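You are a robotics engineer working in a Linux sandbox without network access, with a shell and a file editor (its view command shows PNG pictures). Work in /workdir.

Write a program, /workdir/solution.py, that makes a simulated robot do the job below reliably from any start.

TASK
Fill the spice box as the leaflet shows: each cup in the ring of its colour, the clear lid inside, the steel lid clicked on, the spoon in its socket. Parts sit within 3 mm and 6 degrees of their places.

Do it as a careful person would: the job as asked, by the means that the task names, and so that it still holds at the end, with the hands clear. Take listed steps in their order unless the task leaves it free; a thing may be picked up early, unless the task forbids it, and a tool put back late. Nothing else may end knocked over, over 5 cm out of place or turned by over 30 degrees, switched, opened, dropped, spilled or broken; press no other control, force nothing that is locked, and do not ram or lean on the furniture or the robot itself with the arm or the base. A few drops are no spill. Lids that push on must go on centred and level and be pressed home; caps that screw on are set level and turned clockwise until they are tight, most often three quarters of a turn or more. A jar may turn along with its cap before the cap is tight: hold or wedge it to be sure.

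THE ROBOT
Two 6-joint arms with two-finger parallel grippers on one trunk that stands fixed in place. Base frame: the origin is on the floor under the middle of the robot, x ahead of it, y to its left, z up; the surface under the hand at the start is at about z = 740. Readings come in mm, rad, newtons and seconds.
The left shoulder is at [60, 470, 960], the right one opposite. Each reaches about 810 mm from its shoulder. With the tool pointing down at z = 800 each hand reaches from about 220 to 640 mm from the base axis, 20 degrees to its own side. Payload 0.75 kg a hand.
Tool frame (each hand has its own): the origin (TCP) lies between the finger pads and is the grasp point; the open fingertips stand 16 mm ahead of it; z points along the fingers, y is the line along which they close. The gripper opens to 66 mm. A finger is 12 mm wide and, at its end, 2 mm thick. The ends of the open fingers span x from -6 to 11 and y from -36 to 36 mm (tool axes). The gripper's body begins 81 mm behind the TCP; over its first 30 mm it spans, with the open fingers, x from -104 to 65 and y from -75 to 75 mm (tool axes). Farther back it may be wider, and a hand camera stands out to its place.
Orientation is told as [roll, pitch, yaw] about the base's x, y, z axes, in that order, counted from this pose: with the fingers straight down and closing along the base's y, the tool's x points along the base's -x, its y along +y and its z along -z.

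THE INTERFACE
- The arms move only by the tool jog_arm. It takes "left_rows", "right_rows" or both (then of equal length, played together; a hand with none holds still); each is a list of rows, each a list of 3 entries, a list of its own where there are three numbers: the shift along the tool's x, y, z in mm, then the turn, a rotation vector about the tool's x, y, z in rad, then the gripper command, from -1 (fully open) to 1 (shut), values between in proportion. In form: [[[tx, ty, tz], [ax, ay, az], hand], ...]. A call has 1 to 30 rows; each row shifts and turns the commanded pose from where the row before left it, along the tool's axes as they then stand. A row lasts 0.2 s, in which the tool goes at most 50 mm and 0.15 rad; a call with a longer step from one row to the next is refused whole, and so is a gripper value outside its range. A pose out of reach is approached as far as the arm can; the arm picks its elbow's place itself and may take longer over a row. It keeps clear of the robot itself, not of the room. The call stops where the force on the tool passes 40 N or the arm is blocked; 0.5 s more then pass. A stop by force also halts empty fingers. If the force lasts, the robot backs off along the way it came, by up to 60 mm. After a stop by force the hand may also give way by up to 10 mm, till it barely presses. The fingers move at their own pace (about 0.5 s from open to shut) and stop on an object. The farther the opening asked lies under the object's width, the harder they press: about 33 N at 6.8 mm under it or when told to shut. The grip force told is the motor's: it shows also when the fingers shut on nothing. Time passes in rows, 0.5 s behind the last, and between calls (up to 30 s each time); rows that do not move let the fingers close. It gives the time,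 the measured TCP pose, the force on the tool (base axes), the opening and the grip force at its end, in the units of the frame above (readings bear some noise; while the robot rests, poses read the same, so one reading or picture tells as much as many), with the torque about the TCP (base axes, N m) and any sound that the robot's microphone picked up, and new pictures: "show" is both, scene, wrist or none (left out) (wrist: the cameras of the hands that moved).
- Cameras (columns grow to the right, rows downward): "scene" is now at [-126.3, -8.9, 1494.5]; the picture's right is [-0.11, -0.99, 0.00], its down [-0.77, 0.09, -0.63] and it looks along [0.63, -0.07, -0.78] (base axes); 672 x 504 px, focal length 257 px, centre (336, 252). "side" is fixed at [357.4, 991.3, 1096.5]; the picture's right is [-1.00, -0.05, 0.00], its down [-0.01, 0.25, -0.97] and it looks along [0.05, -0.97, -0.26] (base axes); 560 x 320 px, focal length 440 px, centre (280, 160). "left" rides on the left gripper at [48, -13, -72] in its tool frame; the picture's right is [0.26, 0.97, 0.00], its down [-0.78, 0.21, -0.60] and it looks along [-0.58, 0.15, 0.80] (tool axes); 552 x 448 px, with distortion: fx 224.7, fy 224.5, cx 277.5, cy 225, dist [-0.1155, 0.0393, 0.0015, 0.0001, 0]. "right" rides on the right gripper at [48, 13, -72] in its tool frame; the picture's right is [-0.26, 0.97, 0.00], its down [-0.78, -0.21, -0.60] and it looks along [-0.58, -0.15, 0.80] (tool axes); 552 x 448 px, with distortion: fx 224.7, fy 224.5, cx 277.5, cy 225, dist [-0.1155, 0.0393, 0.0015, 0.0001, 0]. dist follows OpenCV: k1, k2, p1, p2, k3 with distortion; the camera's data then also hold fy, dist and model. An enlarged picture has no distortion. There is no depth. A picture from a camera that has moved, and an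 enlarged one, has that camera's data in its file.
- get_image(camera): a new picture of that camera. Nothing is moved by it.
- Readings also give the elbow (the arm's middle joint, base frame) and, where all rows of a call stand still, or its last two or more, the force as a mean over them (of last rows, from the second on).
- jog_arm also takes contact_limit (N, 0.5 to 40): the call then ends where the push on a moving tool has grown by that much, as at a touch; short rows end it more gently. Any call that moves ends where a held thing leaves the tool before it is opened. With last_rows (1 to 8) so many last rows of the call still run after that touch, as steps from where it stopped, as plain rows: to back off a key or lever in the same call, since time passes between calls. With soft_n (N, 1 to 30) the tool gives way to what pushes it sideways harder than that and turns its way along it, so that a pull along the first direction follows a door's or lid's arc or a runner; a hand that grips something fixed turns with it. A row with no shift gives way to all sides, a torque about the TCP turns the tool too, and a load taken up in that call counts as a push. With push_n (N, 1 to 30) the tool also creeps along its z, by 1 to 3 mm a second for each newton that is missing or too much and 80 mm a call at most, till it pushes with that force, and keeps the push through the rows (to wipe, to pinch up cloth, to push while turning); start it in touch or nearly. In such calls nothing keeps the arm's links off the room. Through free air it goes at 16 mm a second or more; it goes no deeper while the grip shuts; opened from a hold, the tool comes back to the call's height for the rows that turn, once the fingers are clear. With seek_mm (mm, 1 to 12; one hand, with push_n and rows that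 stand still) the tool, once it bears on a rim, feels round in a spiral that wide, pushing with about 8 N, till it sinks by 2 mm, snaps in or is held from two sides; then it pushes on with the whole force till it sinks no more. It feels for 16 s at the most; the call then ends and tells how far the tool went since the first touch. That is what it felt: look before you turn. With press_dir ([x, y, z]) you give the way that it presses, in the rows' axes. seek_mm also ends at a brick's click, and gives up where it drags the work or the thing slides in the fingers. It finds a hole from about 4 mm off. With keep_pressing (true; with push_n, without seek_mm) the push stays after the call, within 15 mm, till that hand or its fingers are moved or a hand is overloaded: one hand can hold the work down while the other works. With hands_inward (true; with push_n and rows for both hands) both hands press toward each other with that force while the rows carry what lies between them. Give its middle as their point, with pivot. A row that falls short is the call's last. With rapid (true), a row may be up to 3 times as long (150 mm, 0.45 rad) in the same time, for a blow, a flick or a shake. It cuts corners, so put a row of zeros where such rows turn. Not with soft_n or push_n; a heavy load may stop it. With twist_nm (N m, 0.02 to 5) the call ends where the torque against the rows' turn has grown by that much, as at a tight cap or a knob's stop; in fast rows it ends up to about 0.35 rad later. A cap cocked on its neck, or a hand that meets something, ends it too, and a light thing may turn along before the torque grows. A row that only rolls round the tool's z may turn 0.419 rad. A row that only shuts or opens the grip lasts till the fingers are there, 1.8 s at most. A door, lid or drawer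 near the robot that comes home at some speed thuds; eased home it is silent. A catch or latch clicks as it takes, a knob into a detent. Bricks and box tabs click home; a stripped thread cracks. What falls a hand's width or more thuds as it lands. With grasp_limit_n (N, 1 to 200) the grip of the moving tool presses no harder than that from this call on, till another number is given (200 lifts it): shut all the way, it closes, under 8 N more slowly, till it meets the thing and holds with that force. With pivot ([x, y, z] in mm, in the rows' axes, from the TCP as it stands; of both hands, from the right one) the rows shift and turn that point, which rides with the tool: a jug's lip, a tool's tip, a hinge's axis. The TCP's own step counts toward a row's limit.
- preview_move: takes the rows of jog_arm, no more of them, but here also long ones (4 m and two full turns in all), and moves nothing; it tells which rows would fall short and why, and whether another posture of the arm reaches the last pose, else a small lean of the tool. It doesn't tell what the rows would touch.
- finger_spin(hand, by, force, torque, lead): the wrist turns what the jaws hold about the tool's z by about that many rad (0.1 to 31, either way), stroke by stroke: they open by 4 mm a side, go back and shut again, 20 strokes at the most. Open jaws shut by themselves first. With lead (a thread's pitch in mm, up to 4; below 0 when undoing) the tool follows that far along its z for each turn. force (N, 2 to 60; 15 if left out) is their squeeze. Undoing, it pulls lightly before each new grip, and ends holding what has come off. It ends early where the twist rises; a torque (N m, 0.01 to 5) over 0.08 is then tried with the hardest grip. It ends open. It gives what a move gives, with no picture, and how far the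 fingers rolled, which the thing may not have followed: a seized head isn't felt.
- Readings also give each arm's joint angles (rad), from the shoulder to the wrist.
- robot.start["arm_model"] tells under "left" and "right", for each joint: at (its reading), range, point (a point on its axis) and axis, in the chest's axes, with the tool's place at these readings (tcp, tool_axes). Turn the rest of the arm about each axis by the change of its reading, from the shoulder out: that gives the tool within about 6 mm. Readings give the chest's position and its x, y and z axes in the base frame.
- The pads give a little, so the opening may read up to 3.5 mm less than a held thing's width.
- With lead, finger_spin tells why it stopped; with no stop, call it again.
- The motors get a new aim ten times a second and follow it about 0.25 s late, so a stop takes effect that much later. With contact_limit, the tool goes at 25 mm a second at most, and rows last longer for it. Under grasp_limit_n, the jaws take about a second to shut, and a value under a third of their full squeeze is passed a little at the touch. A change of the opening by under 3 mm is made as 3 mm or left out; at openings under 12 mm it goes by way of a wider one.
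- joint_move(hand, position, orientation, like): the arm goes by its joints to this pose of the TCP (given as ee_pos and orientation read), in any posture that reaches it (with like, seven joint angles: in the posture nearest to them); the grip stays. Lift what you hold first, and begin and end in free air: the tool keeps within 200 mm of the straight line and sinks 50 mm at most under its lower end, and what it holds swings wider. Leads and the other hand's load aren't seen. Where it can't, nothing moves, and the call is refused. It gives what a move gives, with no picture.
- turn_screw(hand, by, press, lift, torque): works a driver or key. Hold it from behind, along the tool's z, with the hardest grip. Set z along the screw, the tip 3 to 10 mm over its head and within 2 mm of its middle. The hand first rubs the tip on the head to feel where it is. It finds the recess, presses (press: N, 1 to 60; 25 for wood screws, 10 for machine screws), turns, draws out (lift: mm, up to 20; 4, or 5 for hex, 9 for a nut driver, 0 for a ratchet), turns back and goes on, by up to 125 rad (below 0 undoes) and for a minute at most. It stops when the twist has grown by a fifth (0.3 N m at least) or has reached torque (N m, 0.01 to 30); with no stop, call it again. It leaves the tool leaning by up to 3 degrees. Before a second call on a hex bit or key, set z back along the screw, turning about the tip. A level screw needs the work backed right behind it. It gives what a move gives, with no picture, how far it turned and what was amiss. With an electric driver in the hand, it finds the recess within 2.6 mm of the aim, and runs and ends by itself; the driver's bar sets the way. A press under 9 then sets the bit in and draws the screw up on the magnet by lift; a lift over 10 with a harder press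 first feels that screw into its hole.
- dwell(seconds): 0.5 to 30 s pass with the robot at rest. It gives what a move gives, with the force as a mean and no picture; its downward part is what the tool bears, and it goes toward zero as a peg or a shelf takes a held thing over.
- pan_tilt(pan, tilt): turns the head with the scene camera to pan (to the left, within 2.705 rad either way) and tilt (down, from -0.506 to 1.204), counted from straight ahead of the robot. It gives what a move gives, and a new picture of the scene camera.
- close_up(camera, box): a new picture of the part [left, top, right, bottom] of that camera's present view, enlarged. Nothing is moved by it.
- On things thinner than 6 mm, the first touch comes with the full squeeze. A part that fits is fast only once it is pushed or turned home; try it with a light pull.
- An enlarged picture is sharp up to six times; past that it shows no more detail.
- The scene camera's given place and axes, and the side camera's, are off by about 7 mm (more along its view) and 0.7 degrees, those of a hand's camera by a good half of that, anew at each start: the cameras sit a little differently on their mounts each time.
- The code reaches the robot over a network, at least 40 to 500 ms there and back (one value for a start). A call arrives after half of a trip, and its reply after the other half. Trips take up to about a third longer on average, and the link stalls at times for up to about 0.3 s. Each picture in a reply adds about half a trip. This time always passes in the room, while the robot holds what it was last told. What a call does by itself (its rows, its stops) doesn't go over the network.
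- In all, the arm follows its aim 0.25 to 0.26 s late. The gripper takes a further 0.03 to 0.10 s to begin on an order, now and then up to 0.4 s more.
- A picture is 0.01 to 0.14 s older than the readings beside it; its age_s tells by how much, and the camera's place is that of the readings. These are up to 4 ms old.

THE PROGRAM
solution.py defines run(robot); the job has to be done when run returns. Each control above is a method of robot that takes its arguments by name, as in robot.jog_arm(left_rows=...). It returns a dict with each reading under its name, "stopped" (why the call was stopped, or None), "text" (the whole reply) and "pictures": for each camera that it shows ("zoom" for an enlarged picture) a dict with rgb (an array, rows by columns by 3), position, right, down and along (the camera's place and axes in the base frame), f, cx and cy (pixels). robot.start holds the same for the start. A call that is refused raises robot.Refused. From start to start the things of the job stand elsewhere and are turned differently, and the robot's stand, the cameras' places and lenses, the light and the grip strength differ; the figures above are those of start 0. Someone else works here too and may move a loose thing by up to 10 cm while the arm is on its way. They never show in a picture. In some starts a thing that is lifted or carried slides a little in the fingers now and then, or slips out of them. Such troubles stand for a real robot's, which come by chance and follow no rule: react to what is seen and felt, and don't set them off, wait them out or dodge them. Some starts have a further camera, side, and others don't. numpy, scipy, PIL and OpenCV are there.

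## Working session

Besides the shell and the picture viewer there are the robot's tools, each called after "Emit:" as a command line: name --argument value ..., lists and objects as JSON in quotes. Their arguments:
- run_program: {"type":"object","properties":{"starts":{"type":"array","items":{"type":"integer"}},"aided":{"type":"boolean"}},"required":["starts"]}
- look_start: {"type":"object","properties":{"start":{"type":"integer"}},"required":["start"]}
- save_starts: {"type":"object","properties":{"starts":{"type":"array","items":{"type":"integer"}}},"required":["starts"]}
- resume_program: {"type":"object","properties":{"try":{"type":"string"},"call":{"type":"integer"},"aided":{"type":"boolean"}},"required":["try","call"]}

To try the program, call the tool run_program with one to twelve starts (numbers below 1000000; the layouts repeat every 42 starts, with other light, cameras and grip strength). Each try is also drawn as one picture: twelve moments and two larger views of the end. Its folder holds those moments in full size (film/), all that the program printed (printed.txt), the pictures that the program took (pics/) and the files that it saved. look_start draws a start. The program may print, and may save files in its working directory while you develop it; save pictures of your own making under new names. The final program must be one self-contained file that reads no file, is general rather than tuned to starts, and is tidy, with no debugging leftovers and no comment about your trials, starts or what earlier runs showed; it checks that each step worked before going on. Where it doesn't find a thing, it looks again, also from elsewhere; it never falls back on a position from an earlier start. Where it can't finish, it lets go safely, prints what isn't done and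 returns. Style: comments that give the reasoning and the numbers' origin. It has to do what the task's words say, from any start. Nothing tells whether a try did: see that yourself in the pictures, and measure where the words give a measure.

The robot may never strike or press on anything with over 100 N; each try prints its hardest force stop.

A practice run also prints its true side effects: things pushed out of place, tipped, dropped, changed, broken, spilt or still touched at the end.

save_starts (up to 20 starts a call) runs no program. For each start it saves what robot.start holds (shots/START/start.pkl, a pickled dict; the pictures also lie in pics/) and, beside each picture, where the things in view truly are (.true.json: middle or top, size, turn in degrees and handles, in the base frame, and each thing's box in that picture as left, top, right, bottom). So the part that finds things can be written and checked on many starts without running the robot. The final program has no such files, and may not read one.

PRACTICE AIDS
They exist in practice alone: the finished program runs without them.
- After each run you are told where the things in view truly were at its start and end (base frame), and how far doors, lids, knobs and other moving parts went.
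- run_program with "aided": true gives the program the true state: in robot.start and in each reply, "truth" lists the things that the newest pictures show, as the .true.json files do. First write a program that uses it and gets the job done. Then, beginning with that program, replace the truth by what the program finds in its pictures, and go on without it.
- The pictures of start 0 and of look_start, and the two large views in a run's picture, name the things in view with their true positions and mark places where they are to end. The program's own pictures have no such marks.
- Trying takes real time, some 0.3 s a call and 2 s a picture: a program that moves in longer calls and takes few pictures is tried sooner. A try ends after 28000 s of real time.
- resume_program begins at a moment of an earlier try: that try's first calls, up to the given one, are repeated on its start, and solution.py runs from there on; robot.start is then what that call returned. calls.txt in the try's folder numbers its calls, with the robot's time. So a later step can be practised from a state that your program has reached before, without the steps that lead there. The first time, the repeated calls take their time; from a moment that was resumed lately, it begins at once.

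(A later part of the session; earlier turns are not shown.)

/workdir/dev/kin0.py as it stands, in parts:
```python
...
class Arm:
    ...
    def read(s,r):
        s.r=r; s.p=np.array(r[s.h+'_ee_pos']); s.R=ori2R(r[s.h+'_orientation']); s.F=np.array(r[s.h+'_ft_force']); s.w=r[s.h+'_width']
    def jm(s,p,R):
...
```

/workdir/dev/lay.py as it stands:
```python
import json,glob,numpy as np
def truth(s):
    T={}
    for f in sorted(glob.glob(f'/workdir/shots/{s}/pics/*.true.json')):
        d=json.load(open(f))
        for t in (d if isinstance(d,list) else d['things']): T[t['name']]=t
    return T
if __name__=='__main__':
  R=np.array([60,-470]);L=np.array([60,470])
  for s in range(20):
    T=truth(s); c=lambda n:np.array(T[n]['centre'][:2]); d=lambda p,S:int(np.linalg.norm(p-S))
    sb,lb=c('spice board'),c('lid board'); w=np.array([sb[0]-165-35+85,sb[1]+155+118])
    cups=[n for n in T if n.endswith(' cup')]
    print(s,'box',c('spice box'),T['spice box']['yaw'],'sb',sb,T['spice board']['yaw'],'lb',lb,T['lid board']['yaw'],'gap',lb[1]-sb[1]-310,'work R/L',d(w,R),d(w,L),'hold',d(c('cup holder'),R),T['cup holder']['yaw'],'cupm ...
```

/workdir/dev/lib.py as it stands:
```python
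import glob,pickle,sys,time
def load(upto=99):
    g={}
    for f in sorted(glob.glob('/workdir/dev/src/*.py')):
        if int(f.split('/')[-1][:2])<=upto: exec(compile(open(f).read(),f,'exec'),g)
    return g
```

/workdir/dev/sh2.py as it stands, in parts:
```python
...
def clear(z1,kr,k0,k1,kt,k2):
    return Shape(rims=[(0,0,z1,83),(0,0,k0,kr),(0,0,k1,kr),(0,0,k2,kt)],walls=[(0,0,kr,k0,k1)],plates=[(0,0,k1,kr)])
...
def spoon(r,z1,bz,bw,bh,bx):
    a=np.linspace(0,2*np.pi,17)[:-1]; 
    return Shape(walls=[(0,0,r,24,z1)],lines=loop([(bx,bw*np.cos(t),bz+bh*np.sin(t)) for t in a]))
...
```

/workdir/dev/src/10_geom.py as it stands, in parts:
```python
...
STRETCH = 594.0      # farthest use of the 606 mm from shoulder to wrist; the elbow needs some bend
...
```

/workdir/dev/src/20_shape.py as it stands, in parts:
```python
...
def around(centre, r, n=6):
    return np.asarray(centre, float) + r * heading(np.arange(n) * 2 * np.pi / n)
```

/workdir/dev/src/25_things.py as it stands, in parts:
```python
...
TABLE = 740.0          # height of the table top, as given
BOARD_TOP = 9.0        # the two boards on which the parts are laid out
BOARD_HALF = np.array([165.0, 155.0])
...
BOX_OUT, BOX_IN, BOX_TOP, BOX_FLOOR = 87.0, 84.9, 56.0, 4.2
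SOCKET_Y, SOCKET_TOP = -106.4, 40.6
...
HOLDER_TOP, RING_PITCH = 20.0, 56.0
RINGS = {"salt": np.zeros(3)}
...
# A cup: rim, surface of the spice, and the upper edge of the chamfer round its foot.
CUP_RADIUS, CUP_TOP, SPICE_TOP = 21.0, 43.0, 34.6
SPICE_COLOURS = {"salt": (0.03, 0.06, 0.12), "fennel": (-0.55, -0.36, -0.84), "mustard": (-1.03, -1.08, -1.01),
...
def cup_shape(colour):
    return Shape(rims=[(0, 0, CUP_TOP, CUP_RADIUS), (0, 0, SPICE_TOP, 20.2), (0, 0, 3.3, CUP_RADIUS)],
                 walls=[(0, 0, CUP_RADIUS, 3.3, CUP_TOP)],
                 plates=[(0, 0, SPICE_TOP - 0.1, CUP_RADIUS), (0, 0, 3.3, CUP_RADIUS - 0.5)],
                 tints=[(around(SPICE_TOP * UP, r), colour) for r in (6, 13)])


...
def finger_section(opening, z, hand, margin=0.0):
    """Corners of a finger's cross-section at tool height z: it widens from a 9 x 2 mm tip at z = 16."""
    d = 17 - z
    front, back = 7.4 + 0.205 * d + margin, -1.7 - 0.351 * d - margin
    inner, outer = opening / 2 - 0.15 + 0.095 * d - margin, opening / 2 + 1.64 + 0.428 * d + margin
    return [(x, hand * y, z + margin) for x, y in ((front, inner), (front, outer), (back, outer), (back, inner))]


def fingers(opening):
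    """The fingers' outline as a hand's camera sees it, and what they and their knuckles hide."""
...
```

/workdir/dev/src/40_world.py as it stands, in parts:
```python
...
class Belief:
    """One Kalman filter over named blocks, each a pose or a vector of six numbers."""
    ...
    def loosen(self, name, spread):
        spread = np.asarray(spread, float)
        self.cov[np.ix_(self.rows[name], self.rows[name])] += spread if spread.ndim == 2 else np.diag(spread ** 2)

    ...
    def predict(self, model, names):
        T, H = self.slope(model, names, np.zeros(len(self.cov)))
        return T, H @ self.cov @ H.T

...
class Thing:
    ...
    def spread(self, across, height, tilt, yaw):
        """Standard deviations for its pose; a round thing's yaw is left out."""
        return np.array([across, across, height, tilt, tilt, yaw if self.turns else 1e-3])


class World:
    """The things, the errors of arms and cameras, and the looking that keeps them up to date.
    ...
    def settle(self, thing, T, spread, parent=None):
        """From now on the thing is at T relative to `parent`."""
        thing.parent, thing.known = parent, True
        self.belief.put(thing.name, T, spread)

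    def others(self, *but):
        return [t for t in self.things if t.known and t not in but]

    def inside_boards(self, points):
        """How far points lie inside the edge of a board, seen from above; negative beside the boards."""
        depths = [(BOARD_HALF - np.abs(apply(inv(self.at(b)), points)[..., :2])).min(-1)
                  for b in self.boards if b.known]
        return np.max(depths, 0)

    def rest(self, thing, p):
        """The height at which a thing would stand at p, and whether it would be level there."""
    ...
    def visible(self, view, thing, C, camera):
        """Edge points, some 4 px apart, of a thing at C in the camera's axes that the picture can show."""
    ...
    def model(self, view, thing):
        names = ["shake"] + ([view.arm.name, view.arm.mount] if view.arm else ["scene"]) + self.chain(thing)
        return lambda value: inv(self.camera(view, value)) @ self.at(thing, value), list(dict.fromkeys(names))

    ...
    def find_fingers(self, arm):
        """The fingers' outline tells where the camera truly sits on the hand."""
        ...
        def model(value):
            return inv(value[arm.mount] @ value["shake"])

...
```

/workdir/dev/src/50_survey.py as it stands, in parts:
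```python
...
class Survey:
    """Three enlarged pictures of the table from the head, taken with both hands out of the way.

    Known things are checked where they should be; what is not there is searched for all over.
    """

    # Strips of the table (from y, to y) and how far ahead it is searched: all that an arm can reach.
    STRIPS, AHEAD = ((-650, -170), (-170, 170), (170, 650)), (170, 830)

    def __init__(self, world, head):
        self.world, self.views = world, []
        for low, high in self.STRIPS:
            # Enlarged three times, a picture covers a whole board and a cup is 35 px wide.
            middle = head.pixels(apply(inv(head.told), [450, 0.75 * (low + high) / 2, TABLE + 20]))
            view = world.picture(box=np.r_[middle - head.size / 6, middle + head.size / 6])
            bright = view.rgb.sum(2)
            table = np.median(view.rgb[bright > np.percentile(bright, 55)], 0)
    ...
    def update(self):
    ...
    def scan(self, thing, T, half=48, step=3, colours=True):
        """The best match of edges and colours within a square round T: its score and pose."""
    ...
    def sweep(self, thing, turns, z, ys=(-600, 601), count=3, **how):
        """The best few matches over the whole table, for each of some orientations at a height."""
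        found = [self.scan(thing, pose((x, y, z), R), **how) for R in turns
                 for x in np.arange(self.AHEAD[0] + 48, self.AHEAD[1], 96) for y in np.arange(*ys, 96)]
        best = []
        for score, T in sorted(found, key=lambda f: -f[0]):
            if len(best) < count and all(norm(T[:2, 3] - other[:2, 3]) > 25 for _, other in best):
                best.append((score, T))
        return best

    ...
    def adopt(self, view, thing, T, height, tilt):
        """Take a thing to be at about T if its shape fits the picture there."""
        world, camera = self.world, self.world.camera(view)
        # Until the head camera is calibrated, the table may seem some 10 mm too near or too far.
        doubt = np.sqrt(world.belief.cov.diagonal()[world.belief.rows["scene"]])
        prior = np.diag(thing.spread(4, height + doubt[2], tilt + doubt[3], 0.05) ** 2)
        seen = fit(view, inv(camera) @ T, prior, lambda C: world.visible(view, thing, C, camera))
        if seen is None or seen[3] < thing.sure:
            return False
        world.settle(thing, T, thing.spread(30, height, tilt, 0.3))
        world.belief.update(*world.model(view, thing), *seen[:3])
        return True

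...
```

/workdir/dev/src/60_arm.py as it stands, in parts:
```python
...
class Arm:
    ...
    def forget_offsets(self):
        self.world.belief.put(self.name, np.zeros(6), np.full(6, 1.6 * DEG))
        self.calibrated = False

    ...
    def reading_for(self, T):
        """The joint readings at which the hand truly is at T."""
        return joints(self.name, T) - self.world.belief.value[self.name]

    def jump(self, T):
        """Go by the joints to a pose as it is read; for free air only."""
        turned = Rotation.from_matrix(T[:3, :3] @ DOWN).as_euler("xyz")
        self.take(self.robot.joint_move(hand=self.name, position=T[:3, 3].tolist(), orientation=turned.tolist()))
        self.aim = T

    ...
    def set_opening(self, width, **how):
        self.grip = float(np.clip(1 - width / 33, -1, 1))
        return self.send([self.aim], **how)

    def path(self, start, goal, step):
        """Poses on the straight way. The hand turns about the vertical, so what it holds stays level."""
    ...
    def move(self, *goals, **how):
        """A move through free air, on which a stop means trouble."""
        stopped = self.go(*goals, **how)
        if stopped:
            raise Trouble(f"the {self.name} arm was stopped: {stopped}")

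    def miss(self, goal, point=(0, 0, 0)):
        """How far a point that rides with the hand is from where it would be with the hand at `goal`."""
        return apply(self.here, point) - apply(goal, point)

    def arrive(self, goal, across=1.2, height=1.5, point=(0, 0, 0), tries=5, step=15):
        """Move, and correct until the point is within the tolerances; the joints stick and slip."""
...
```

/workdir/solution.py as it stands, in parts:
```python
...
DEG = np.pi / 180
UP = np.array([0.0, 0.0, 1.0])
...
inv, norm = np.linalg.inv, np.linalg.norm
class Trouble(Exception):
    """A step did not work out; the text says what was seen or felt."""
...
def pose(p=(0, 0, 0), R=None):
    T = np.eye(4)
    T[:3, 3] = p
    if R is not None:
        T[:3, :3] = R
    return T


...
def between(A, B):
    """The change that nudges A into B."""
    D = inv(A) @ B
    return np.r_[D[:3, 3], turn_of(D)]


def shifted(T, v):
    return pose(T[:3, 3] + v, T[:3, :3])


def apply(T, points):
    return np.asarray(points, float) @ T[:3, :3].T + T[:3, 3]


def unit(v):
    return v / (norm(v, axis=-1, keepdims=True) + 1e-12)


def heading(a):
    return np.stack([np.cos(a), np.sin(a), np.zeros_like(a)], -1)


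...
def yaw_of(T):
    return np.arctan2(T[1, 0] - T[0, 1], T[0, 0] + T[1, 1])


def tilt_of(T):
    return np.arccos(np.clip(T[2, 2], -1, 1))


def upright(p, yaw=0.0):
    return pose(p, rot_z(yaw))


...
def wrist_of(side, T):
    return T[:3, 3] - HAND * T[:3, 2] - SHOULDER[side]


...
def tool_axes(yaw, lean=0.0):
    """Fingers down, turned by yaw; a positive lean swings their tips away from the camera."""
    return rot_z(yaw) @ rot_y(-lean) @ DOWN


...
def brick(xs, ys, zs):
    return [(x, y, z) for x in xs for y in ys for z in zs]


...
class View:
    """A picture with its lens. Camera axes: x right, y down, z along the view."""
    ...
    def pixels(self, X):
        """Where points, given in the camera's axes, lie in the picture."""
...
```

View /workdir/dev/m.png

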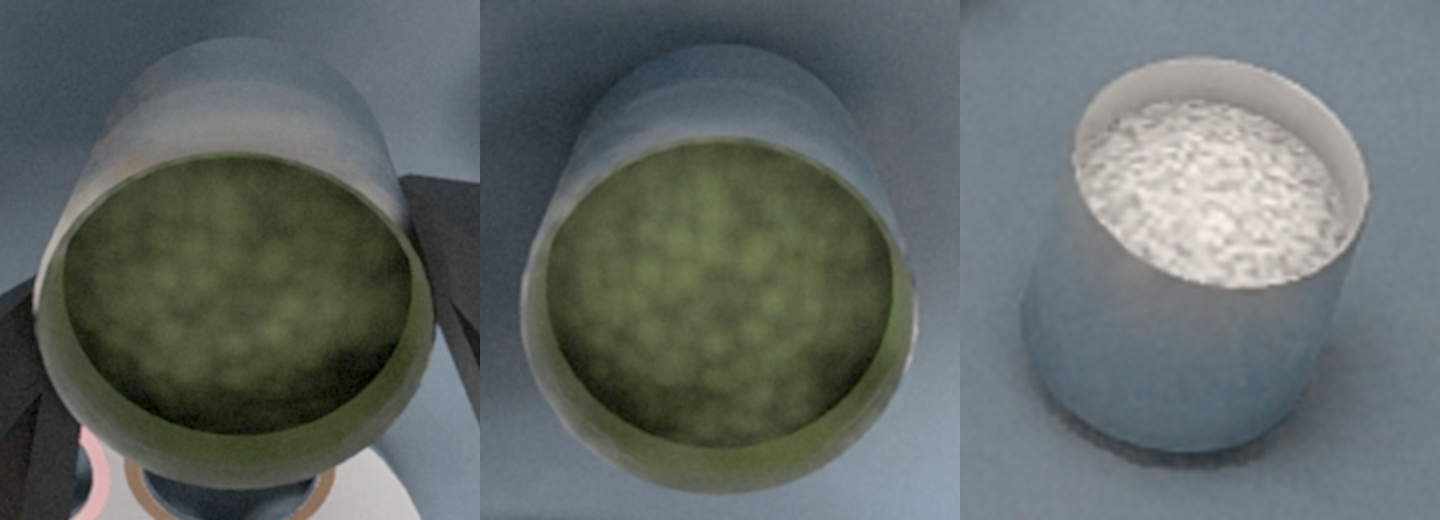

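```bash
cd /workdir/dev/src
python3 - <<'E'
s=open('25_things.py').read()
s=s.replace("SPICE_TOP = 21.0, 43.0, 34.6","SPICE_TOP = 21.0, 43.0, 34.3")
s=s.replace("rims=[(0, 0, CUP_TOP, CUP_RADIUS), (0, 0, SPICE_TOP, 20.2), (0, 0, 3.3, CUP_RADIUS)]","rims=[(0, 0, CUP_TOP, 20.3), (0, 0, SPICE_TOP, 19.5), (0, 0, 3.8, CUP_RADIUS)]")
s=s.replace("walls=[(0, 0, CUP_RADIUS, 3.3, CUP_TOP)]","walls=[(0, 0, CUP_RADIUS, 3.8, CUP_TOP - 1)]").replace("(0, 0, 3.3, CUP_RADIUS - 0.5)","(0, 0, 3.8, CUP_RADIUS - 0.5)")
open('25_things.py','w').write(s)
s=open('50_survey.py').read()
s=s.replace('''        found = [self.scan(thing, pose((x, y, z), R), **how) for R in turns
                 for x in np.arange(self.AHEAD[0] + 48, self.AHEAD[1], 96) for y in np.arange(*ys, 96)]
''','''        # Behind the boards stands the leaflet, whose drawings would pass for the real parts.
        far = max([self.world.at(b)[0, 3] + BOARD_HALF[0] + 65 for b in self.world.boards if b.known], default=700)
        found = [self.scan(thing, pose((x, y, z), R), **how) for R in turns
                 for x in np.arange(far - 48, far - 530, -96) for y in np.arange(*ys, 96)]
''')
s=s.replace('''    # Strips of the table (from y, to y) and how far ahead it is searched: all that an arm can reach.
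    STRIPS, AHEAD = ((-650, -170), (-170, 170), (170, 650)), (170, 830)
''','''    STRIPS = ((-650, -170), (-170, 170), (170, 650))      # of the table, from y to y
''')
open('50_survey.py','w').write(s)
E
cat > 70_plan.py <<'E'

# ---------------------------------------------------------------------------------- planning

# The fingers toe in, so they bear near their tips; this is the middle of that patch in the tool's axes.
PINCH = np.array([2.5, 0.0, 11.0])
YAWS = np.arange(0, 360, 15) * DEG
# Leaning the hand is what lets it reach past 590 mm; beyond 32 degrees its camera hangs too low.
LEANS = np.array([0, 10, 20, 30, -10, -20, -30]) * DEG


def pinching(point, yaw, lean):
    R = tool_axes(yaw, lean)
    return pose(point - R @ PINCH, R)


def hand_points(opening):
    """Points on the fingers, and on the rest of the hand: knuckles, rail, camera and bracket."""
    tips = [p for hand in (-1, 1) for z in (16, 10, 4, -4, -12, -22, -32) for p in finger_section(opening, z, hand)]
    out = opening / 2 + 28
    body = (brick((-25, 3, 31), (-out, -opening / 2, opening / 2, out), (-42,))
            + brick((-25, 0, 25), np.linspace(-75, 75, 9), (-81,))
            + brick((45, 62), np.linspace(-32, 32, 5), (-62,)) + brick((72,), np.linspace(-32, 32, 5), (-80,))
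            + brick((-106, -80, -55), np.linspace(-30, 30, 4), (-98,)))
    return np.array(tips), np.array(body)


class Handling:
    """How a kind of thing is taken: where, how wide the fingers open and what they read when shut.

    `clear` is how far above its grasp the hand has to be for the fingertips to clear the thing.
    """

    def __init__(self, grasps, width, opening, clear):
        self.grasps, self.width, self.opening, self.clear = grasps, width, opening, clear


def round_grasps(height, leans=LEANS):
    return [pinching(height * UP, yaw, lean) for yaw in YAWS for lean in leans]


# A cup is held 11 mm under its rim, so that the fingertips stay above the holder's plate.
CUP_HOLD = Handling(round_grasps(32), 40.5, 56, 24)
# The holder is held by the web between its middle ring and an outer one, the tips well under the plate.
HOLDER_HOLD = Handling([pinching(centre / 2 + 10.5 * UP, np.arctan2(centre[1], centre[0]) + flip, lean)
                        for centre in list(RINGS.values())[1:] for flip in (-np.pi / 2, np.pi / 2) for lean in LEANS],
                       12.6, 30, 22)
CLEAR_LID_HOLD = Handling(round_grasps(12.5), 18.9, 40, 22)
STEEL_LID_HOLD = Handling(round_grasps(41), 24.9, 46, 22)
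# The spoon is held across the faces of its bowl, which fixes which way the bowl looks.
SPOON_HOLD = Handling([pinching(np.array([0, 0, 70.0]), flip, lean) for flip in (-np.pi / 2, np.pi / 2) for lean in LEANS],
                      4.5, 26, 26)


class Planner:
    """Chooses hand, grasp and way by reach, joint limits and clearance."""

    def __init__(self, world):
        self.world = world
        self.hold = {cup: CUP_HOLD for cup in world.cups}
        self.hold.update({world.holder: HOLDER_HOLD, world.clear_lid: CLEAR_LID_HOLD,
                          world.steel_lid: STEEL_LID_HOLD, world.spoon: SPOON_HOLD})

    def solids(self, things, poses=None):
        """Upright cylinders (x, y, radius, top, bore) that cover some things."""
        rows = [np.array([0, 0, 0, 0, 0])]
        for thing, T in zip(things, poses or map(self.world.at, things)):
            lean = np.sin(tilt_of(T))
            for x, y, r, height in thing.solids:
                middle = apply(T, (x, y, height / 2))
                top = middle[2] + abs(T[2, 2]) * height / 2 + r * lean
                rows.append([middle[0], middle[1], r + lean * min(height / 2, 9), top, BOX_IN if r == BOX_OUT else -r])
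        return np.array(rows)

    def clearance(self, points, solids):
        x, y, r, top, bore = solids.T
        away = np.hypot(points[:, :1] - x, points[:, 1:2] - y)
        beside, above = np.maximum(away - r, bore - away), points[:, 2:] - top
        gap = np.where((beside > 0) & (above > 0), np.hypot(beside, above), np.maximum(beside, above))
        return gap.min()

    def reach_cost(self, arm, T):
        """The price of working at T and 45 mm above it; infinite if the arm cannot."""
        stretch = max(norm(wrist_of(arm.name, shifted(T, z * UP))) for z in (0, 45))
        if stretch > STRETCH - 2:
            return np.inf
        q = arm.reading_for(T)
        # Limits from the arm model, less a margin; the wrist must not be straight either.
        if q[1] > 1.2 or q[2] > 2.6 or abs(q[3]) > 1.3 or not 0.4 < q[4] < 2.1 or abs(q[5]) > 2.85:
            return np.inf
        return (max(stretch - 520, 0) / 30) ** 2 + (q[5] / 2) ** 2 + (np.arccos(-T[2, 2]) / (18 * DEG)) ** 2

    def judge(self, arm, thing, opening, skip=()):
        """A function that prices the hand's pose T with the thing at a given place."""
        tips, body = hand_points(opening)
        solids, prices = self.solids(self.world.others(thing, *skip)), {}

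        def price(T, place):
            key = np.round(T * 20).astype(int).tobytes()
            if key not in prices:
                prices[key] = self.reach_cost(arm, T)
                if prices[key] < np.inf:
                    fine, coarse = apply(T, tips), apply(T, body)
                    own = self.solids([thing], [place])
                    room = min(self.clearance(fine, solids), self.clearance(coarse, np.r_[solids, own]) - 5,
                               coarse[:, 2].min() - TABLE - 20, fine[:, 2].min() - TABLE + 2)
                    prices[key] += 25 / room if room > 1 else np.inf
            return prices[key]

        return price

    def placing(self, arm, thing, grasps, goals):
        """For each grasp, the price and the pose of the goal that suits it best."""
        # In the rings there is room for the fingers to open by 3 mm a side.
        price = self.judge(arm, thing, self.hold[thing].width + 7)
        return [min(((price(goal @ G, goal), goal) for goal in goals), key=lambda o: o[0]) for G in grasps]

    def carry(self, thing, start, goals, arms=None, near=False):
        """The best (price, arm, grasp) for bringing a thing from `start` to one of the goals, or None."""
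        hold, options = self.hold[thing], []
        for arm in arms or self.world.arms.values():
            price = self.judge(arm, thing, hold.opening)
            taking = [(price(start @ G, start), G) for G in hold.grasps]
            taking = [(cost, G) for cost, G in taking if cost < np.inf]
            for (cost, G), (more, _) in zip(taking, self.placing(arm, thing, [G for _, G in taking], goals)):
                # Once the hand is there, it should not swing round for a small gain.
                swing = 1.5 * norm(between(arm.here, start @ G)[3:]) if near else 0
                options.append((cost + more + swing, arm, G))
        best = min(options, key=lambda o: o[0], default=None)
        return best if best and best[0] < np.inf else None

    def free_spots(self, thing, keep_clear=()):
        """Level places for a thing, those first that have room round them and are near its arm."""
        world, r = self.world, thing.solids[0][2]
        solids = self.solids(world.others(thing))
        solids[:, 3:] = [9999, -999]
        spots = []
        for x in np.arange(world.table_edge + r + 20, world.at(world.boards[0])[0, 3] + BOARD_HALF[0] - r, 15):
            for y in np.arange(world.at(world.boards[0])[1, 3] - BOARD_HALF[1], world.at(world.boards[1])[1, 3] + BOARD_HALF[1], 15):
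                p = np.array([x, y, TABLE])
                depth = world.inside_boards(p)
                room = min([self.clearance(p[None], solids)] + [norm(p[:2] - c[:2]) - far for c, far in keep_clear]) - r
                if room > 12 and (depth > max(thing.base, min(r, 40)) + 4 or depth < -r - 8):
                    p[2] += BOARD_TOP * (depth > 0)
                    spots.append((400 / min(room, 50) + norm(p - world.at(thing)[:3, 3]) / 60, p))
        return [p for _, p in sorted(spots, key=lambda s: s[0])]

    def by_way_of(self, thing, goals, keep_clear=()):
        """A plan to set a thing down on the way: (arm, grasp, poses there), from where it can go on."""
        start, best, tried = self.world.at(thing), None, []
        for p in self.free_spots(thing, keep_clear):
            if any(norm(p - other) < 40 for other in tried) or len(tried) > (3 if best else 25):
                continue
            tried.append(p)
            for there in [[upright(p, yaw)] for yaw in YAWS[::2]] if thing.turns else [[upright(p, yaw) for yaw in YAWS]]:
                first = self.carry(thing, start, there)
                second = first and (self.carry(thing, there[0], goals) if goals else (0,))
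                if second and (best is None or first[0] + second[0] + len(tried) < best[0]):
                    best = (first[0] + second[0] + len(tried), first[1], first[2], there)
        return best and best[1:]

    def way(self, arm, goal):
        """Poses up, across and down to a goal, no higher than it takes to clear all that stands there."""
        start, points = arm.here, np.vstack(hand_points(arm.opening))
        if arm.held:
            load = self.world.belief.value[arm.held.name]
            points = np.vstack([points] + [apply(load, around((x, y, 0), r, 16)) for x, y, r, _ in arm.held.solids[:1]])
        if norm((goal - start)[:2, 3]) < 15 and norm(between(start, goal)[3:]) < 0.15:
            return [goal]
        solids = self.solids(self.world.others(arm.held))
        for z in max(start[2, 3], goal[2, 3]) + np.arange(0, 200, 10):
            a, b = (shifted(T, (z - T[2, 3]) * UP) for T in (start, goal))
            swept = np.vstack([apply(T, points) for T in arm.path(a, b, 15)])
            # A cup or the box may have been moved into the way unseen, so stay above those everywhere.
            if swept[:, 2].min() > TABLE + BOX_TOP + 10 and self.clearance(swept, solids) > 14:
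                break
        return [a, b, goal]

E
cat > 80_job.py <<'E'

# ----------------------------------------------------------------------------------- the job

class Seat:
    """A part's place: the thing that takes it, the pose there, and how it is to be approached.

    `mouth` is the height above the place at which the part meets what guides it, `over` the height
    at which it clears all round it.
    """

    def __init__(self, parent, p, mouth, over):
        self.parent, self.pose, self.mouth, self.over = parent, pose(p), mouth, over


class Job:
    def __init__(self, robot):
        self.robot = robot
        self.world = world = World(robot)
        world.arms = {side: Arm(world, side) for side in ("right", "left")}
        self.plan = Planner(world)
        self.seats = {world.holder: Seat(world.box, (0, 0, BOX_FLOOR), 36, 64)}
        self.seats.update((cup, Seat(world.holder, RINGS[cup.name], HOLDER_TOP, 64)) for cup in world.cups)
        self.seats[world.clear_lid] = Seat(world.box, (0, 0, BOX_FLOOR + CUP_TOP), 9, 22)
        self.seats[world.steel_lid] = Seat(world.box, (0, 0, 47), 9, 26)
        self.seats[world.spoon] = Seat(world.box, (0, SOCKET_Y, 8), 33, 56)
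        self.head = self.box_home = self.survey = None
        self.clicked = False

    # Looking.

    def park(self, arm):
        """Out to the side and up, where the hand hides nothing from the head."""
        out = 1 if arm.name == "left" else -1
        goal = pose((330, 520 * out, 980), tool_axes(0.2 * out))
        if norm((arm.here - goal)[:3, 3]) > 60:
            if self.head is None:
                arm.jump(goal)
            else:
                arm.go(*self.plan.way(arm, goal), step=40)

    def overview(self):
        world = self.world
        for arm in world.arms.values():
            self.park(arm)
        if self.head is None:
            self.head = View(self.robot.pan_tilt(pan=0.0, tilt=0.9)["pictures"]["scene"])
        self.survey = Survey(world, self.head)
        self.survey.update()
        if not world.spoon.known and world.block.known:
            world.settle(world.spoon, pose(), world.spoon.spread(0.7, 0.5, 0.03, 0.1), world.block)

    def look(self, arm, *things, slack=None, close=False):
        """Look at things with a hand's camera; Trouble if the first is not where it should be."""
        # The close view is the middle half of the picture, where the fingers and what they hold are.
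        view = self.world.picture(arm, (138, 70, 414, 294) if close else None)
        seen = [self.world.observe(view, thing, slack if thing is things[0] else None) for thing in things]
        if not seen[0]:
            raise Trouble(f"the {arm.name} hand does not see the {things[0].name} where it should be")
        return view

    def calibrate(self, arm):
        """Learn an arm's errors by looking at the large things on its side from three postures."""
        world = self.world
        board = world.boards[arm.name == "left"]
        if not world.find_fingers(arm):
            print(f"The {arm.name} camera does not show the fingers as expected.")
        marks = [world.steel_lid, world.box, world.holder, board, world.clear_lid]
        out = 1 if arm.name == "left" else -1
        found = 0
        for x, y, z, yaw, lean in ((-50, -30, 950, -0.3, 0), (0, -130, 930, -0.9, 0.35), (-40, 0, 910, 0.6, -0.2)):
            middle = world.at(board)[:3, 3]
            goal = pose((middle[0] + x, middle[1] + out * y, z), tool_axes(out * yaw, lean))
            arm.move(*self.plan.way(arm, goal))
            view = world.picture(arm)
            seen = [thing for thing in marks if thing.known]
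            seen.sort(key=lambda thing: norm(world.at(thing)[:2, 3] - goal[:2, 3]) + 200 * (thing in (board, world.clear_lid)))
            found += sum(bool(world.observe(view, thing)) for thing in seen)
        if found < 4:
            arm.forget_offsets()
            raise Trouble(f"the {arm.name} hand does not recognise the things under it")
        arm.calibrated = True

    # Taking and putting.

    def pick(self, arm, thing, grasp, goals):
        world, hold = self.world, self.plan.hold[thing]
        if not arm.calibrated:
            self.calibrate(arm)
        arm.grip = 1 - hold.opening / 33
        arm.move(*self.plan.way(arm, shifted(world.at(thing) @ grasp, (hold.clear + 30) * UP)))
        level = world.rest(thing, world.at(thing)[:3, 3])[1]
        slack = thing.spread(6, 0.5, 0.005, 0.08) if level else thing.spread(6, 4, 0.15, 0.08)
        self.look(arm, thing, slack=slack)
        plan = self.plan.carry(thing, world.at(thing), goals, [arm], near=True)
        if plan is None:
            raise Trouble(f"seen from near by, the {thing.name} cannot be taken as planned")
        grasp = plan[2]
        arm.move(*self.plan.way(arm, shifted(world.at(thing) @ grasp, hold.clear * UP)))
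        self.look(arm, thing, slack=slack, close=thing.solids[0][2] < 30)
        goal = world.at(thing) @ grasp
        arm.arrive(shifted(goal, hold.clear * UP), 2, 6)
        arm.arrive(goal, 1.5, 2)
        if norm(arm.miss(goal)) > 5:
            raise Trouble(f"the fingers do not get down to the {thing.name}")
        arm.set_opening(hold.width - 9)
        if abs(arm.opening - hold.width) > 3:
            raise Trouble(f"the fingers shut to {arm.opening:.0f} mm on the {thing.name}")
        # Shutting centres the thing between the fingers.
        grip = inv(arm.here) @ world.at(thing)
        grip[1, 3] += inv(grasp)[1, 3] - grip[1, 3]
        world.settle(thing, grip, thing.spread(1.5, 1.5, 0.03, 0.04), arm)
        arm.held = thing
        arm.move(shifted(arm.here, 30 * UP), step=12)
        self.check_grip(arm)

    def check_grip(self, arm, *also):
        """See how the thing sits in the fingers now, for it may have slid, and look at others too."""
        thing = arm.held
        if arm.opening < self.plan.hold[thing].width - 3.5:
            raise Trouble(f"the {thing.name} has slipped out of the fingers")
        self.world.belief.loosen(thing.name, thing.spread(0.3, 0.3, 0.004, 0.004))
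        view = self.look(arm, thing, slack=thing.spread(3, 4, 0.1, 0.05), close=thing.solids[0][2] < 30)
        return [self.world.observe(view, other) for other in also]

    def hand_for(self, arm, place):
        """Where the hand has to be for the thing in it to be at a place."""
        return place @ inv(self.world.belief.value[arm.held.name])

    def release(self, arm, place, spread, parent=None):
        """Open a little, so as to touch nothing near by, and go straight up."""
        thing, hold = arm.held, self.plan.hold[arm.held]
        arm.set_opening(hold.width + 7)
        arm.held = None
        self.world.settle(thing, place, spread, parent)
        arm.move(shifted(arm.here, (hold.clear + 20) * UP), step=12)

    def set_down(self, arm, goals):
        """Stand what the hand holds at a free spot."""
        thing = arm.held
        price, place = self.plan.placing(arm, thing, [inv(self.world.belief.value[thing.name])], goals)[0]
        arm.move(*self.plan.way(arm, shifted(self.hand_for(arm, place), 25 * UP)))
        self.check_grip(arm)
        foot = self.world.belief.value[thing.name][:3, 3]
        arm.arrive(shifted(self.hand_for(arm, place), 6 * UP), 3, 3, foot)
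        arm.go(shifted(self.hand_for(arm, place), -3 * UP), step=4, free=False)
        self.release(arm, place, thing.spread(3, 0.5, 0.002, 0.05))

    def goals(self, thing):
        seat = self.seats[thing]
        place = self.world.at(seat.parent) @ seat.pose
        return [place] if thing.turns else [place @ upright((0, 0, 0), yaw) for yaw in YAWS]

    def insert(self, arm):
        """Bring the held part into its place, steering by pictures of both."""
        world, thing = self.world, arm.held
        seat = self.seats[thing]
        price, place = self.plan.placing(arm, thing, [inv(world.belief.value[thing.name])], self.goals(thing))[0]
        if price == np.inf:
            print("no good pose")
        there = inv(world.at(seat.parent)) @ place

        def hand(height):
            return shifted(self.hand_for(arm, world.at(seat.parent) @ there), height * UP)

        def guide(close):
            self.check_grip(arm)
            view = world.picture(arm)
            if world.observe(view, seat.parent, seat.parent.spread(3, 0.3, 0.003, 0.03)) is False:
                raise Trouble(f"the {seat.parent.name} is not where it was")

        arm.move(*self.plan.way(arm, hand(seat.over)))
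        guide(False)
        for attempt in range(4):
            foot = world.belief.value[thing.name][:3, 3]
            arm.arrive(hand(max(seat.over - 6, seat.mouth + 6) if attempt == 0 else seat.mouth + 6), 2, 4, foot)
            arm.arrive(hand(seat.mouth + 6), 1.5, 3, foot)
            guide(True)
            arm.arrive(hand(seat.mouth + 4), 0.9, 2.5, foot)
            note("mouth", arm.miss(hand(seat.mouth), foot))
            arm.go(hand(-3), step=5, free=False)
            short = arm.miss(hand(0), foot)
            note("down", short, arm.reply[arm.name + "_ft_force"])
            if short[2] < 3:
                break
        else:
            raise Trouble(f"the {thing.name} does not go down into its place")
        if thing is world.steel_lid:
            self.press(arm, hand(0))
        self.release(arm, there, thing.spread(1, 1, 0.005, 0.02), seat.parent)

    def press(self, arm, home):
        for depth in (10, 20, 35, 50, 70, 90):
            stopped = arm.go(shifted(home, -depth * UP), step=200, free=False)
            note("press", depth, arm.miss(home), arm.reply[arm.name + "_ft_force"], stopped, [l for l in arm.reply["text"].split("\n") if "sound" in l or "click" in l])
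            if "click" in arm.reply["text"] or stopped:
                self.clicked = "click" in arm.reply["text"]
                break
        arm.go(arm.here, free=False)

    def seated(self, thing):
        seat = self.seats[thing]
        if not thing.known or not seat.parent.known:
            return False
        off = between(self.world.at(seat.parent) @ seat.pose, self.world.at(thing))
        return thing.parent is seat.parent and norm(off[:3]) < 4

    # Moving the box.

    def slide_box(self, target):
        """Draw the box by the inside of its wall, or push it by the outside, with shut fingers."""
        world, box = self.world, self.world.box
        way = unit((target - world.at(box)[:3, 3]) * [1, 1, 0])
        pull = way[0] < 0

        def touch(p, gap=0.0):
            # The shut fingers are some 8 mm from their middle to where the rim meets them.
            return p * [1, 1, 0] + way * (BOX_IN - 8 - gap if pull else -BOX_OUT - 10 - gap) + (TABLE + 40) * UP

        options = []
        for arm in world.arms.values():
            price = self.plan.judge(arm, box, 0, skip=[t for t in world.things if t.parent is box and not pull])
            for yaw in YAWS:
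                for lean in LEANS:
                    ends = [(pinching(touch(p, gap), yaw, lean), upright(p, yaw_of(world.at(box))))
                            for p, gap in ((world.at(box)[:3, 3], 15), (target, 0))]
                    options.append((sum(price(*end) for end in ends) + (0 if arm.calibrated else 2), arm, yaw, lean))
        price, arm, yaw, lean = min(options, key=lambda o: o[0])
        if price == np.inf:
            raise Trouble("the box is out of reach")
        if not arm.calibrated:
            self.calibrate(arm)
        arm.move(*self.plan.way(arm, shifted(pinching(touch(world.at(box)[:3, 3], 15), yaw, lean), 65 * UP)))
        self.look(arm, box, slack=box.spread(6, 0.5, 0.003, 0.05))
        start = pinching(touch(world.at(box)[:3, 3], 15), yaw, lean)
        arm.set_opening(0)
        arm.arrive(shifted(start, 35 * UP), 3, 6)
        arm.arrive(start, 3, 3)
        stopped = arm.go(pinching(touch(target), yaw, lean), step=8, free=False)
        note("slid", arm.name, yaw, lean, arm.miss(pinching(touch(target), yaw, lean)), arm.reply[arm.name + "_ft_force"], stopped)
        world.settle(box, upright(target, yaw_of(world.at(box))), box.spread(7, 0.5, 0.002, 0.15))
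        back = shifted(arm.here, -8 * way)
        arm.grip = -1.0
        arm.grip = 1.0
        arm.move(back, shifted(back, 65 * UP), step=15)

    def workplace(self):
        """Where both arms reach into the box: at the table's front, just clear of the right board."""
        world = self.world
        p = np.array([world.table_edge + BOX_OUT + 10, world.at(world.boards[0])[1, 3] + BOARD_HALF[1], TABLE])
        while world.inside_boards(p + around((0, 0, 0), 124, 24)).max() > 0 and p[1] < 200:
            p[1] += 2
        return p

    def draw_box_near(self):
        world, target = self.world, self.workplace()
        here = world.at(world.box)[:3, 3]
        lane = [(here + s * (target - here) + v, r) for s in np.linspace(0, 1, 12)
                for v, r in ((0, BOX_OUT + 4), (world.at(world.box)[:3, 1] * SOCKET_Y, 12))]
        for thing in [*world.cups, world.holder, world.clear_lid, world.steel_lid]:
            if thing.known and thing.parent is None:
                p = world.at(thing)[:3, 3]
                if min(norm(p[:2] - c[:2]) - r for c, r in lane) < thing.solids[0][2]:
                    plan = self.plan.by_way_of(thing, None, [(c, r + 25) for c, r in lane])
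                    if plan is None:
                        raise Trouble(f"the {thing.name} is in the way of the box and cannot be moved")
                    self.pick(plan[0], thing, plan[1], plan[2])
                    self.set_down(plan[0], plan[2])
                    return
        self.slide_box(target)

    # The steps.

    def step(self, thing):
        """One action toward seating a part."""
        world = self.world
        for needed in (world.box, thing):
            if not needed.known:
                raise Trouble(f"the {needed.name} is nowhere to be seen")
        if thing is world.holder and norm(world.at(world.box)[:2, 3] - self.workplace()[:2]) > 16:
            return self.draw_box_near()
        plan = self.plan.carry(thing, world.at(thing), self.goals(thing))
        if plan is None:
            plan = self.plan.by_way_of(thing, self.goals(thing))
            if plan is None:
                raise Trouble(f"no hand can bring the {thing.name} to its place")
            self.pick(plan[0], thing, plan[1], plan[2])
            return self.set_down(plan[0], plan[2])
        note("plan", thing.name, plan[0], plan[1].name, np.arccos(-plan[2][2, 2]) / DEG)
        if thing.solids[0][2] > 80:
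            if not plan[1].calibrated:
                self.calibrate(plan[1])
            arm = plan[1]
            place = self.plan.placing(arm, thing, [plan[2]], self.goals(thing))[0][1]
            arm.grip = -1.0
            arm.move(*self.plan.way(arm, shifted(place @ plan[2], 75 * UP)))
            self.look(arm, world.box, slack=world.box.spread(4, 0.3, 0.003, 0.05))
        self.pick(plan[1], thing, plan[2], self.goals(thing))
        self.insert(plan[1])

    def recover(self):
        """After trouble: put down what is still held, and lift the hands clear."""
        for arm in self.world.arms.values():
            thing = arm.held
            if thing and arm.opening > self.plan.hold[thing].width - 3.5:
                arm.go(shifted(arm.here, 50 * UP), step=12)
                spots = self.plan.free_spots(thing)
                self.set_down(arm, [upright(p, yaw) for p in spots[:30:5] for yaw in YAWS])
            elif thing:
                arm.held, thing.known, thing.parent = None, False, None
            if arm.here[2, 3] < TABLE + 110:
                arm.set_opening(min(arm.opening + 8, 66))
                arm.go(shifted(arm.here, (TABLE + 120 - arm.here[2, 3]) * UP), step=15)

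    def do(self):
        world, troubles = self.world, 0
        for _ in range(40):
            self.overview()
            if self.box_home is None and world.box.known:
                self.box_home = world.at(world.box)[:3, 3].copy()
            todo = [thing for thing in self.seats if not self.seated(thing)]
            try:
                if todo:
                    self.step(todo[0])
                elif norm(world.at(world.box)[:3, 3] - self.box_home) > 35:
                    here = world.at(world.box)[:3, 3]
                    self.slide_box(self.box_home + 15 * unit(here - self.box_home))
                else:
                    return
            except Trouble as why:
                print(f"Trouble: {why}.")
                troubles += 1
                self.recover()
                if troubles > 4:
                    break


def run(robot):
    Job(robot).do()
E
cat > ../debug.py <<'E'

# ===== development aids =====
import pickle, time, traceback, os
np.set_printoptions(precision=1, suppress=True, linewidth=200)
LOG=open('log.txt','w'); REC=[]; CUR={'t':0,'n':0}
_print=print
def note(*a):
    LOG.write(f"[{CUR['t']:.0f}] "+' '.join(f'{x:.2f}' if isinstance(x,float) else str(x) for x in a)+'\n'); LOG.flush()
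def print(*a): note(*a); _print(f"[{CUR['t']:.0f}]",*a)
_take=Arm.take
def take(self,reply):
    _take(self,reply); CUR['t']=reply['t']
    REC.append(('read',reply['t'],self.name,self.read,getattr(self,'aim',None),self.opening,reply[self.name+'_ft_force']))
    for l in reply['text'].split('\n'):
        if 'sound' in l.lower() or 'heard' in l.lower(): note('SOUND',l)
    if reply['stopped']: note('STOP',self.name,reply['stopped'])
Arm.take=take
_pic=World.picture
def picture(self,arm=None,box=None):
    flush(self); v=_pic(self,arm,box); CUR['n']+=1; v.n=CUR['n']; v.marks=[]; v.words=[]; CUR.setdefault('views',[]).append(v); return v
World.picture=picture
def flush(w,all=False):
    keep=[]
    for v in CUR.get('views',[]):
        if v.arm is None and not all and v.n>CUR['n']-3 and not v.words: keep.append(v); continue
        im=(v.rgb[...,::-1]**0.75*255).astype(np.uint8)
        for uv,ok in v.marks:
            for u in np.round(uv).astype(int): im[np.clip(u[1],0,im.shape[0]-1),np.clip(u[0],0,im.shape[1]-1)]=(0,255,0) if ok else (0,0,255)
        cv2.putText(im,f"{v.n} "+' '.join(v.words)[:70],(2,12),0,0.42,(0,255,255),1)
        cv2.imwrite(f'v{v.n:03d}.png',im)
    CUR['views']=keep
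_sight=World.sight
def sight(self,view,thing,slack=None):
    r=_sight(self,view,thing,slack); CUR['seen'].append(r); return r
World.sight=sight; CUR['seen']=[]
_upd=Belief.update
def upd(self,model,names,seen,info,pull): CUR['used']=(seen,info,pull); _upd(self,model,names,seen,info,pull)
Belief.update=upd
_obs=World.observe
def observe(self,view,thing,slack=None):
    CUR['seen']=[]; CUR['used']=None; exp,pri=self.belief.predict(*self.model(view,thing)); place=self.at(thing)
    r=_obs(self,view,thing,slack); S=[s for s in CUR['seen'] if s]
    if not S: return r
    s=[x for x in S if CUR['used'] and x[0] is CUR['used'][0]] or S; s=s[0]
    P=self.visible(view,thing,s[0],place@inv(s[0]))[0]; view.marks.append((view.pixels(apply(s[0],P)),r)); view.words.append(f'{thing.name[:5]}{s[3]*100:.0f}')
    d=between(exp,s[0]); d=np.r_[place[:3,:3]@d[:3],place[:3,:3]@d[3:]/DEG]
    if view.arm or not r or s is not S[0]: note(f"v{view.n}",view.arm.name[0] if view.arm else 's',thing.name,'HELD' if isinstance(thing.parent,Arm) else '',r,'/'.join(f'{x[3]:.2f}' for x in S),'MOVED' if s is not S[0] else '',len(P),d)
    if r: REC.append(('see',CUR['t'],view.n,view.arm and view.arm.name,view.arm and view.arm.q.copy(),view.told,thing.name,getattr(thing.parent,'name',None),view.arm and view.arm.held and view.arm.held.name,CUR['used'],self.at(thing)))
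    return r
World.observe=observe
def wrapj(name):
    f=getattr(Job,name)
    def g(self,*a,**k):
        note('>',name,*[x.name for x in a if hasattr(x,'name')]); REC.append(('step',CUR['t'],name,[x.name for x in a if hasattr(x,'name')])); return f(self,*a,**k)
    setattr(Job,name,g)
for n in('calibrate','pick','set_down','insert','slide_box','recover'): wrapj(n)
_ov=Job.overview
def ov(self):
    _ov(self); w=self.world; flush(w,True)
    now={t.name:w.at(t)[:3,3] if t.known else None for t in w.things}; old=CUR.get('old',{}); CUR['old']=now
    note('survey',*[f"{t.name}:{'?' if now[t.name] is None else np.round(now[t.name]).astype(int)}"+(f'y{yaw_of(w.at(t))/DEG:.0f}' if t.turns and t.known else '') for t in w.things if now[t.name] is None or old.get(t.name) is None or norm(now[t.name]-old[t.name])>4])
Job.overview=ov
_run=run
def run(robot):
    _init=Job.__init__
    def init(self,r): _init(self,r); CUR['job']=self
    Job.__init__=init; t0=time.time()
    try: _run(robot)
    except Exception: print(traceback.format_exc()[-900:])
    w=CUR['job'].world; flush(w,True)
    for s,a in w.arms.items(): note(s,'offsets',w.belief.value[s]/DEG,'mount',between(a.told_mount,w.belief.value[a.mount])[:3])
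    pickle.dump((REC,w.belief.value,{s:a.told_mount for s,a in w.arms.items()}),open('rec.pkl','wb')); note('real s',time.time()-t0)
E
cat > ../build.sh <<'E'
cd /workdir/dev; cat src/*.py > ../solution.py; [ "$1" = clean ] || cat debug.py >> ../solution.py; python3 -m py_compile ../solution.py; rm -rf ../__pycache__
E
cd ..; sh build.sh
cat > t_plan.py <<'E'
from lib import *
G=load(99); G['note']=lambda *a:None; globals().update(G)
import lay
NM={'box':'spice box','holder':'cup holder','steel lid':'spice box lid','clear lid':'clear inner lid','spoon block':'spice spoon','spoon':'spice spoon','right board':'spice board','left board':'lid board','mustard':'mustard seed cup','chilli':'chilli powder cup'}
def make(s,dx=0,dy=0):
    class R: start=pickle.load(open(f'../shots/{s}/start.pkl','rb'))
    j=Job(R); w=j.world; T=lay.truth(s)
    for t in w.things:
        tr=T[NM.get(t.name,t.name+' cup')]; yaw=(tr['yaw']+90)*DEG; p=np.r_[tr['centre'][:2],max(740,tr['foot_top_z'][0])]+[dx,dy,0]
        if t is w.box: p=p+13*heading(np.float64(yaw+np.pi/2))
        w.settle(t,upright(p,yaw),np.ones(6))
    w.table_edge=w.at(w.boards[0])[0,3]-205
    return j,w
if __name__=='__main__':
  for s,dx,dy in [(s,0,0) for s in(0,2,4,5,16,19)]+[(16,0,50),(5,0,50)]:
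    j,w=make(s,dx,dy); t0=time.time(); out=[]
    wp=j.workplace(); w.settle(w.box,upright(wp),np.ones(6))
    for c in w.cups:
        if norm(w.at(c)[:2,3]-wp[:2])<115:
            p=j.plan.by_way_of(c,None,[(wp,125),(wp+[90,0,0],125)]); w.settle(c,p[2][0],np.ones(6)); out.append(f'aside {p[2][0][:3,3].round()}')
    for t,seat in j.seats.items():
        p=j.plan.carry(t,w.at(t),j.goals(t))
        if p is None:
            p=j.plan.by_way_of(t,j.goals(t))
            if p: w.settle(t,p[2][0],np.ones(6)); out.append(f'VIA {p[0].name[0]} {p[2][0][:2,3].round()}'); p=j.plan.carry(t,w.at(t),j.goals(t))
        out.append(f'{t.name[:4]} '+(f'{p[1].name[0]}{np.arccos(-p[2][2,2])/DEG:.0f} {p[0]:.0f}' if p else 'NONE'))
        w.settle(t,seat.pose,np.ones(6),seat.parent)
    print(s,dx,dy,wp.round(),'|'.join(out),f'{time.time()-t0:.0f}s')
E
python3 t_plan.py
```

```text
0 0 0 [345.   5. 740.] aside [ 319. -260.  749.]|hold r0 4|salt r10 6|fenn r20 9|must r0 9|chil r20 10|turm r10 7|rock r10 6|cumi r0 9|clea l10 6|stee l10 3|spoo r0 2 1s
2 0 0 [392. -36. 740.] aside [ 381. -335.  749.]|hold r0 8|salt r10 5|fenn r20 8|must r10 9|chil r30 13|turm r10 7|rock r10 6|cumi r0 8|clea l20 9|stee l20 6|spoo r0 2 1s
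4 0 0 [392.  64. 740.] aside [ 531. -190.  749.]|hold r10 14|salt r20 10|fenn r30 17|must r30 17|chil NONE|turm r10 8|rock r10 8|cumi r30 19|clea l0 5|stee l0 3|spoo r10 3 1s
5 0 0 [342.  64. 740.] aside [511. 245. 749.]|hold r0 11|salt r20 9|fenn r20 13|must r30 14|chil r30 16|turm r10 7|rock l10 7|cumi r20 14|clea l0 5|stee l0 2|spoo r0 2 1s
16 0 0 [437.  15. 740.] VIA r [ 623. -329.]|hold r10 12|salt r20 9|fenn r30 14|must r30 15|chil r30 19|turm r10 8|rock r10 11|cumi r30 16|clea l10 8|stee l20 5|spoo r10 3 1s
19 0 0 [ 343. -100.  740.] aside [512.  90. 749.]|hold r0 4|salt r0 4|fenn r0 5|must r0 6|chil r0 6|turm r10 6|rock l30 17|cumi r0 7|clea l20 11|stee l20 9|spoo r0 2 1s
16 0 50 [437.  65. 740.] hold NONE|salt r20 13|fenn NONE|must NONE|chil NONE|turm r10 12|rock r20 22|cumi NONE|clea l10 6|stee l10 4|spoo r10 5 10s
5 0 50 [342. 114. 740.] aside [511. 295. 749.]|hold NONE|salt r20 12|VIA r [ 406. -110.]|fenn l30 17|must l30 15|chil NONE|turm r10 10|rock l10 6|cumi l20 16|clea l0 5|stee l0 2|spoo r10 3 6s
```

```bash
cd /workdir/dev; python3 - <<'E'
s=open('src/70_plan.py').read()
s=s.replace("# Leaning the hand is what lets it reach past 590 mm; beyond 32 degrees its camera hangs too low.\nLEANS = np.array([0, 10, 20, 30, -10, -20, -30]) * DEG","# Leaning the hand is what lets it reach past 590 mm; beyond 45 degrees its camera meets the table.\nLEANS = np.array([0, 10, 18, 25, 31, 37, 44, -10, -20, -30]) * DEG")
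open('src/70_plan.py','w').write(s)
s=open('src/80_job.py').read()
s=s.replace("plan = self.plan.by_way_of(thing, None, [(c, r + 25) for c, r in lane])","goals = [shifted(goal, target - here) for goal in self.goals(thing)]\n                    plan = self.plan.by_way_of(thing, goals, [(c, r + 25) for c, r in lane])")
s=s.replace("""        place = self.world.at(seat.parent) @ seat.pose
        return [place]""","""        place = self.world.at(seat.parent) @ seat.pose
        if seat.parent is not self.world.box and seat.parent.parent is not self.world.box:
            place = self.goals(seat.parent)[0] @ seat.pose
        return [place]""")
open('src/80_job.py','w').write(s)
E
sh build.sh; python3 t_plan.py | cut -c1-250 | tail -6
```

```text
4 0 0 [392.  64. 740.] aside [ 531. -190.  749.]|hold r10 14|salt r18 10|fenn r30 17|must r31 17|chil r31 21|turm r10 8|rock r10 8|cumi r30 19|clea l0 5|stee l0 3|spoo r10 3 1s
5 0 0 [342.  64. 740.] aside [511. 245. 749.]|hold r0 11|salt r18 8|fenn r25 13|must r31 14|chil r31 16|turm r10 7|rock l10 7|cumi r20 14|clea l0 5|stee l0 2|spoo r0 2 2s
16 0 0 [437.  15. 740.] VIA r [ 623. -329.]|hold r10 11|salt r18 9|fenn r25 14|must r30 15|chil r31 18|turm r10 8|rock r10 11|cumi r31 16|clea l18 8|stee l18 5|spoo r10 3 2s
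19 0 0 [ 343. -100.  740.] aside [512.  90. 749.]|hold r0 4|salt r0 4|fenn r0 5|must r0 6|chil r0 6|turm r10 6|rock l31 17|cumi r0 7|clea l25 12|stee l25 8|spoo r0 2 2s
16 0 50 [437.  65. 740.] VIA r [ 623. -279.]|hold r18 34|salt r25 13|fenn r37 20|must r37 27|chil r37 31|turm r10 12|rock r18 19|cumi NONE|clea l10 6|stee l10 4|spoo r10 5 5s
5 0 50 [342. 114. 740.] aside [511. 295. 749.]|hold r18 35|salt r25 12|fenn r31 19|must l31 15|chil r37 27|turm r10 10|rock l10 6|cumi l20 16|clea l0 5|stee l0 2|spoo r10 3 1s
```

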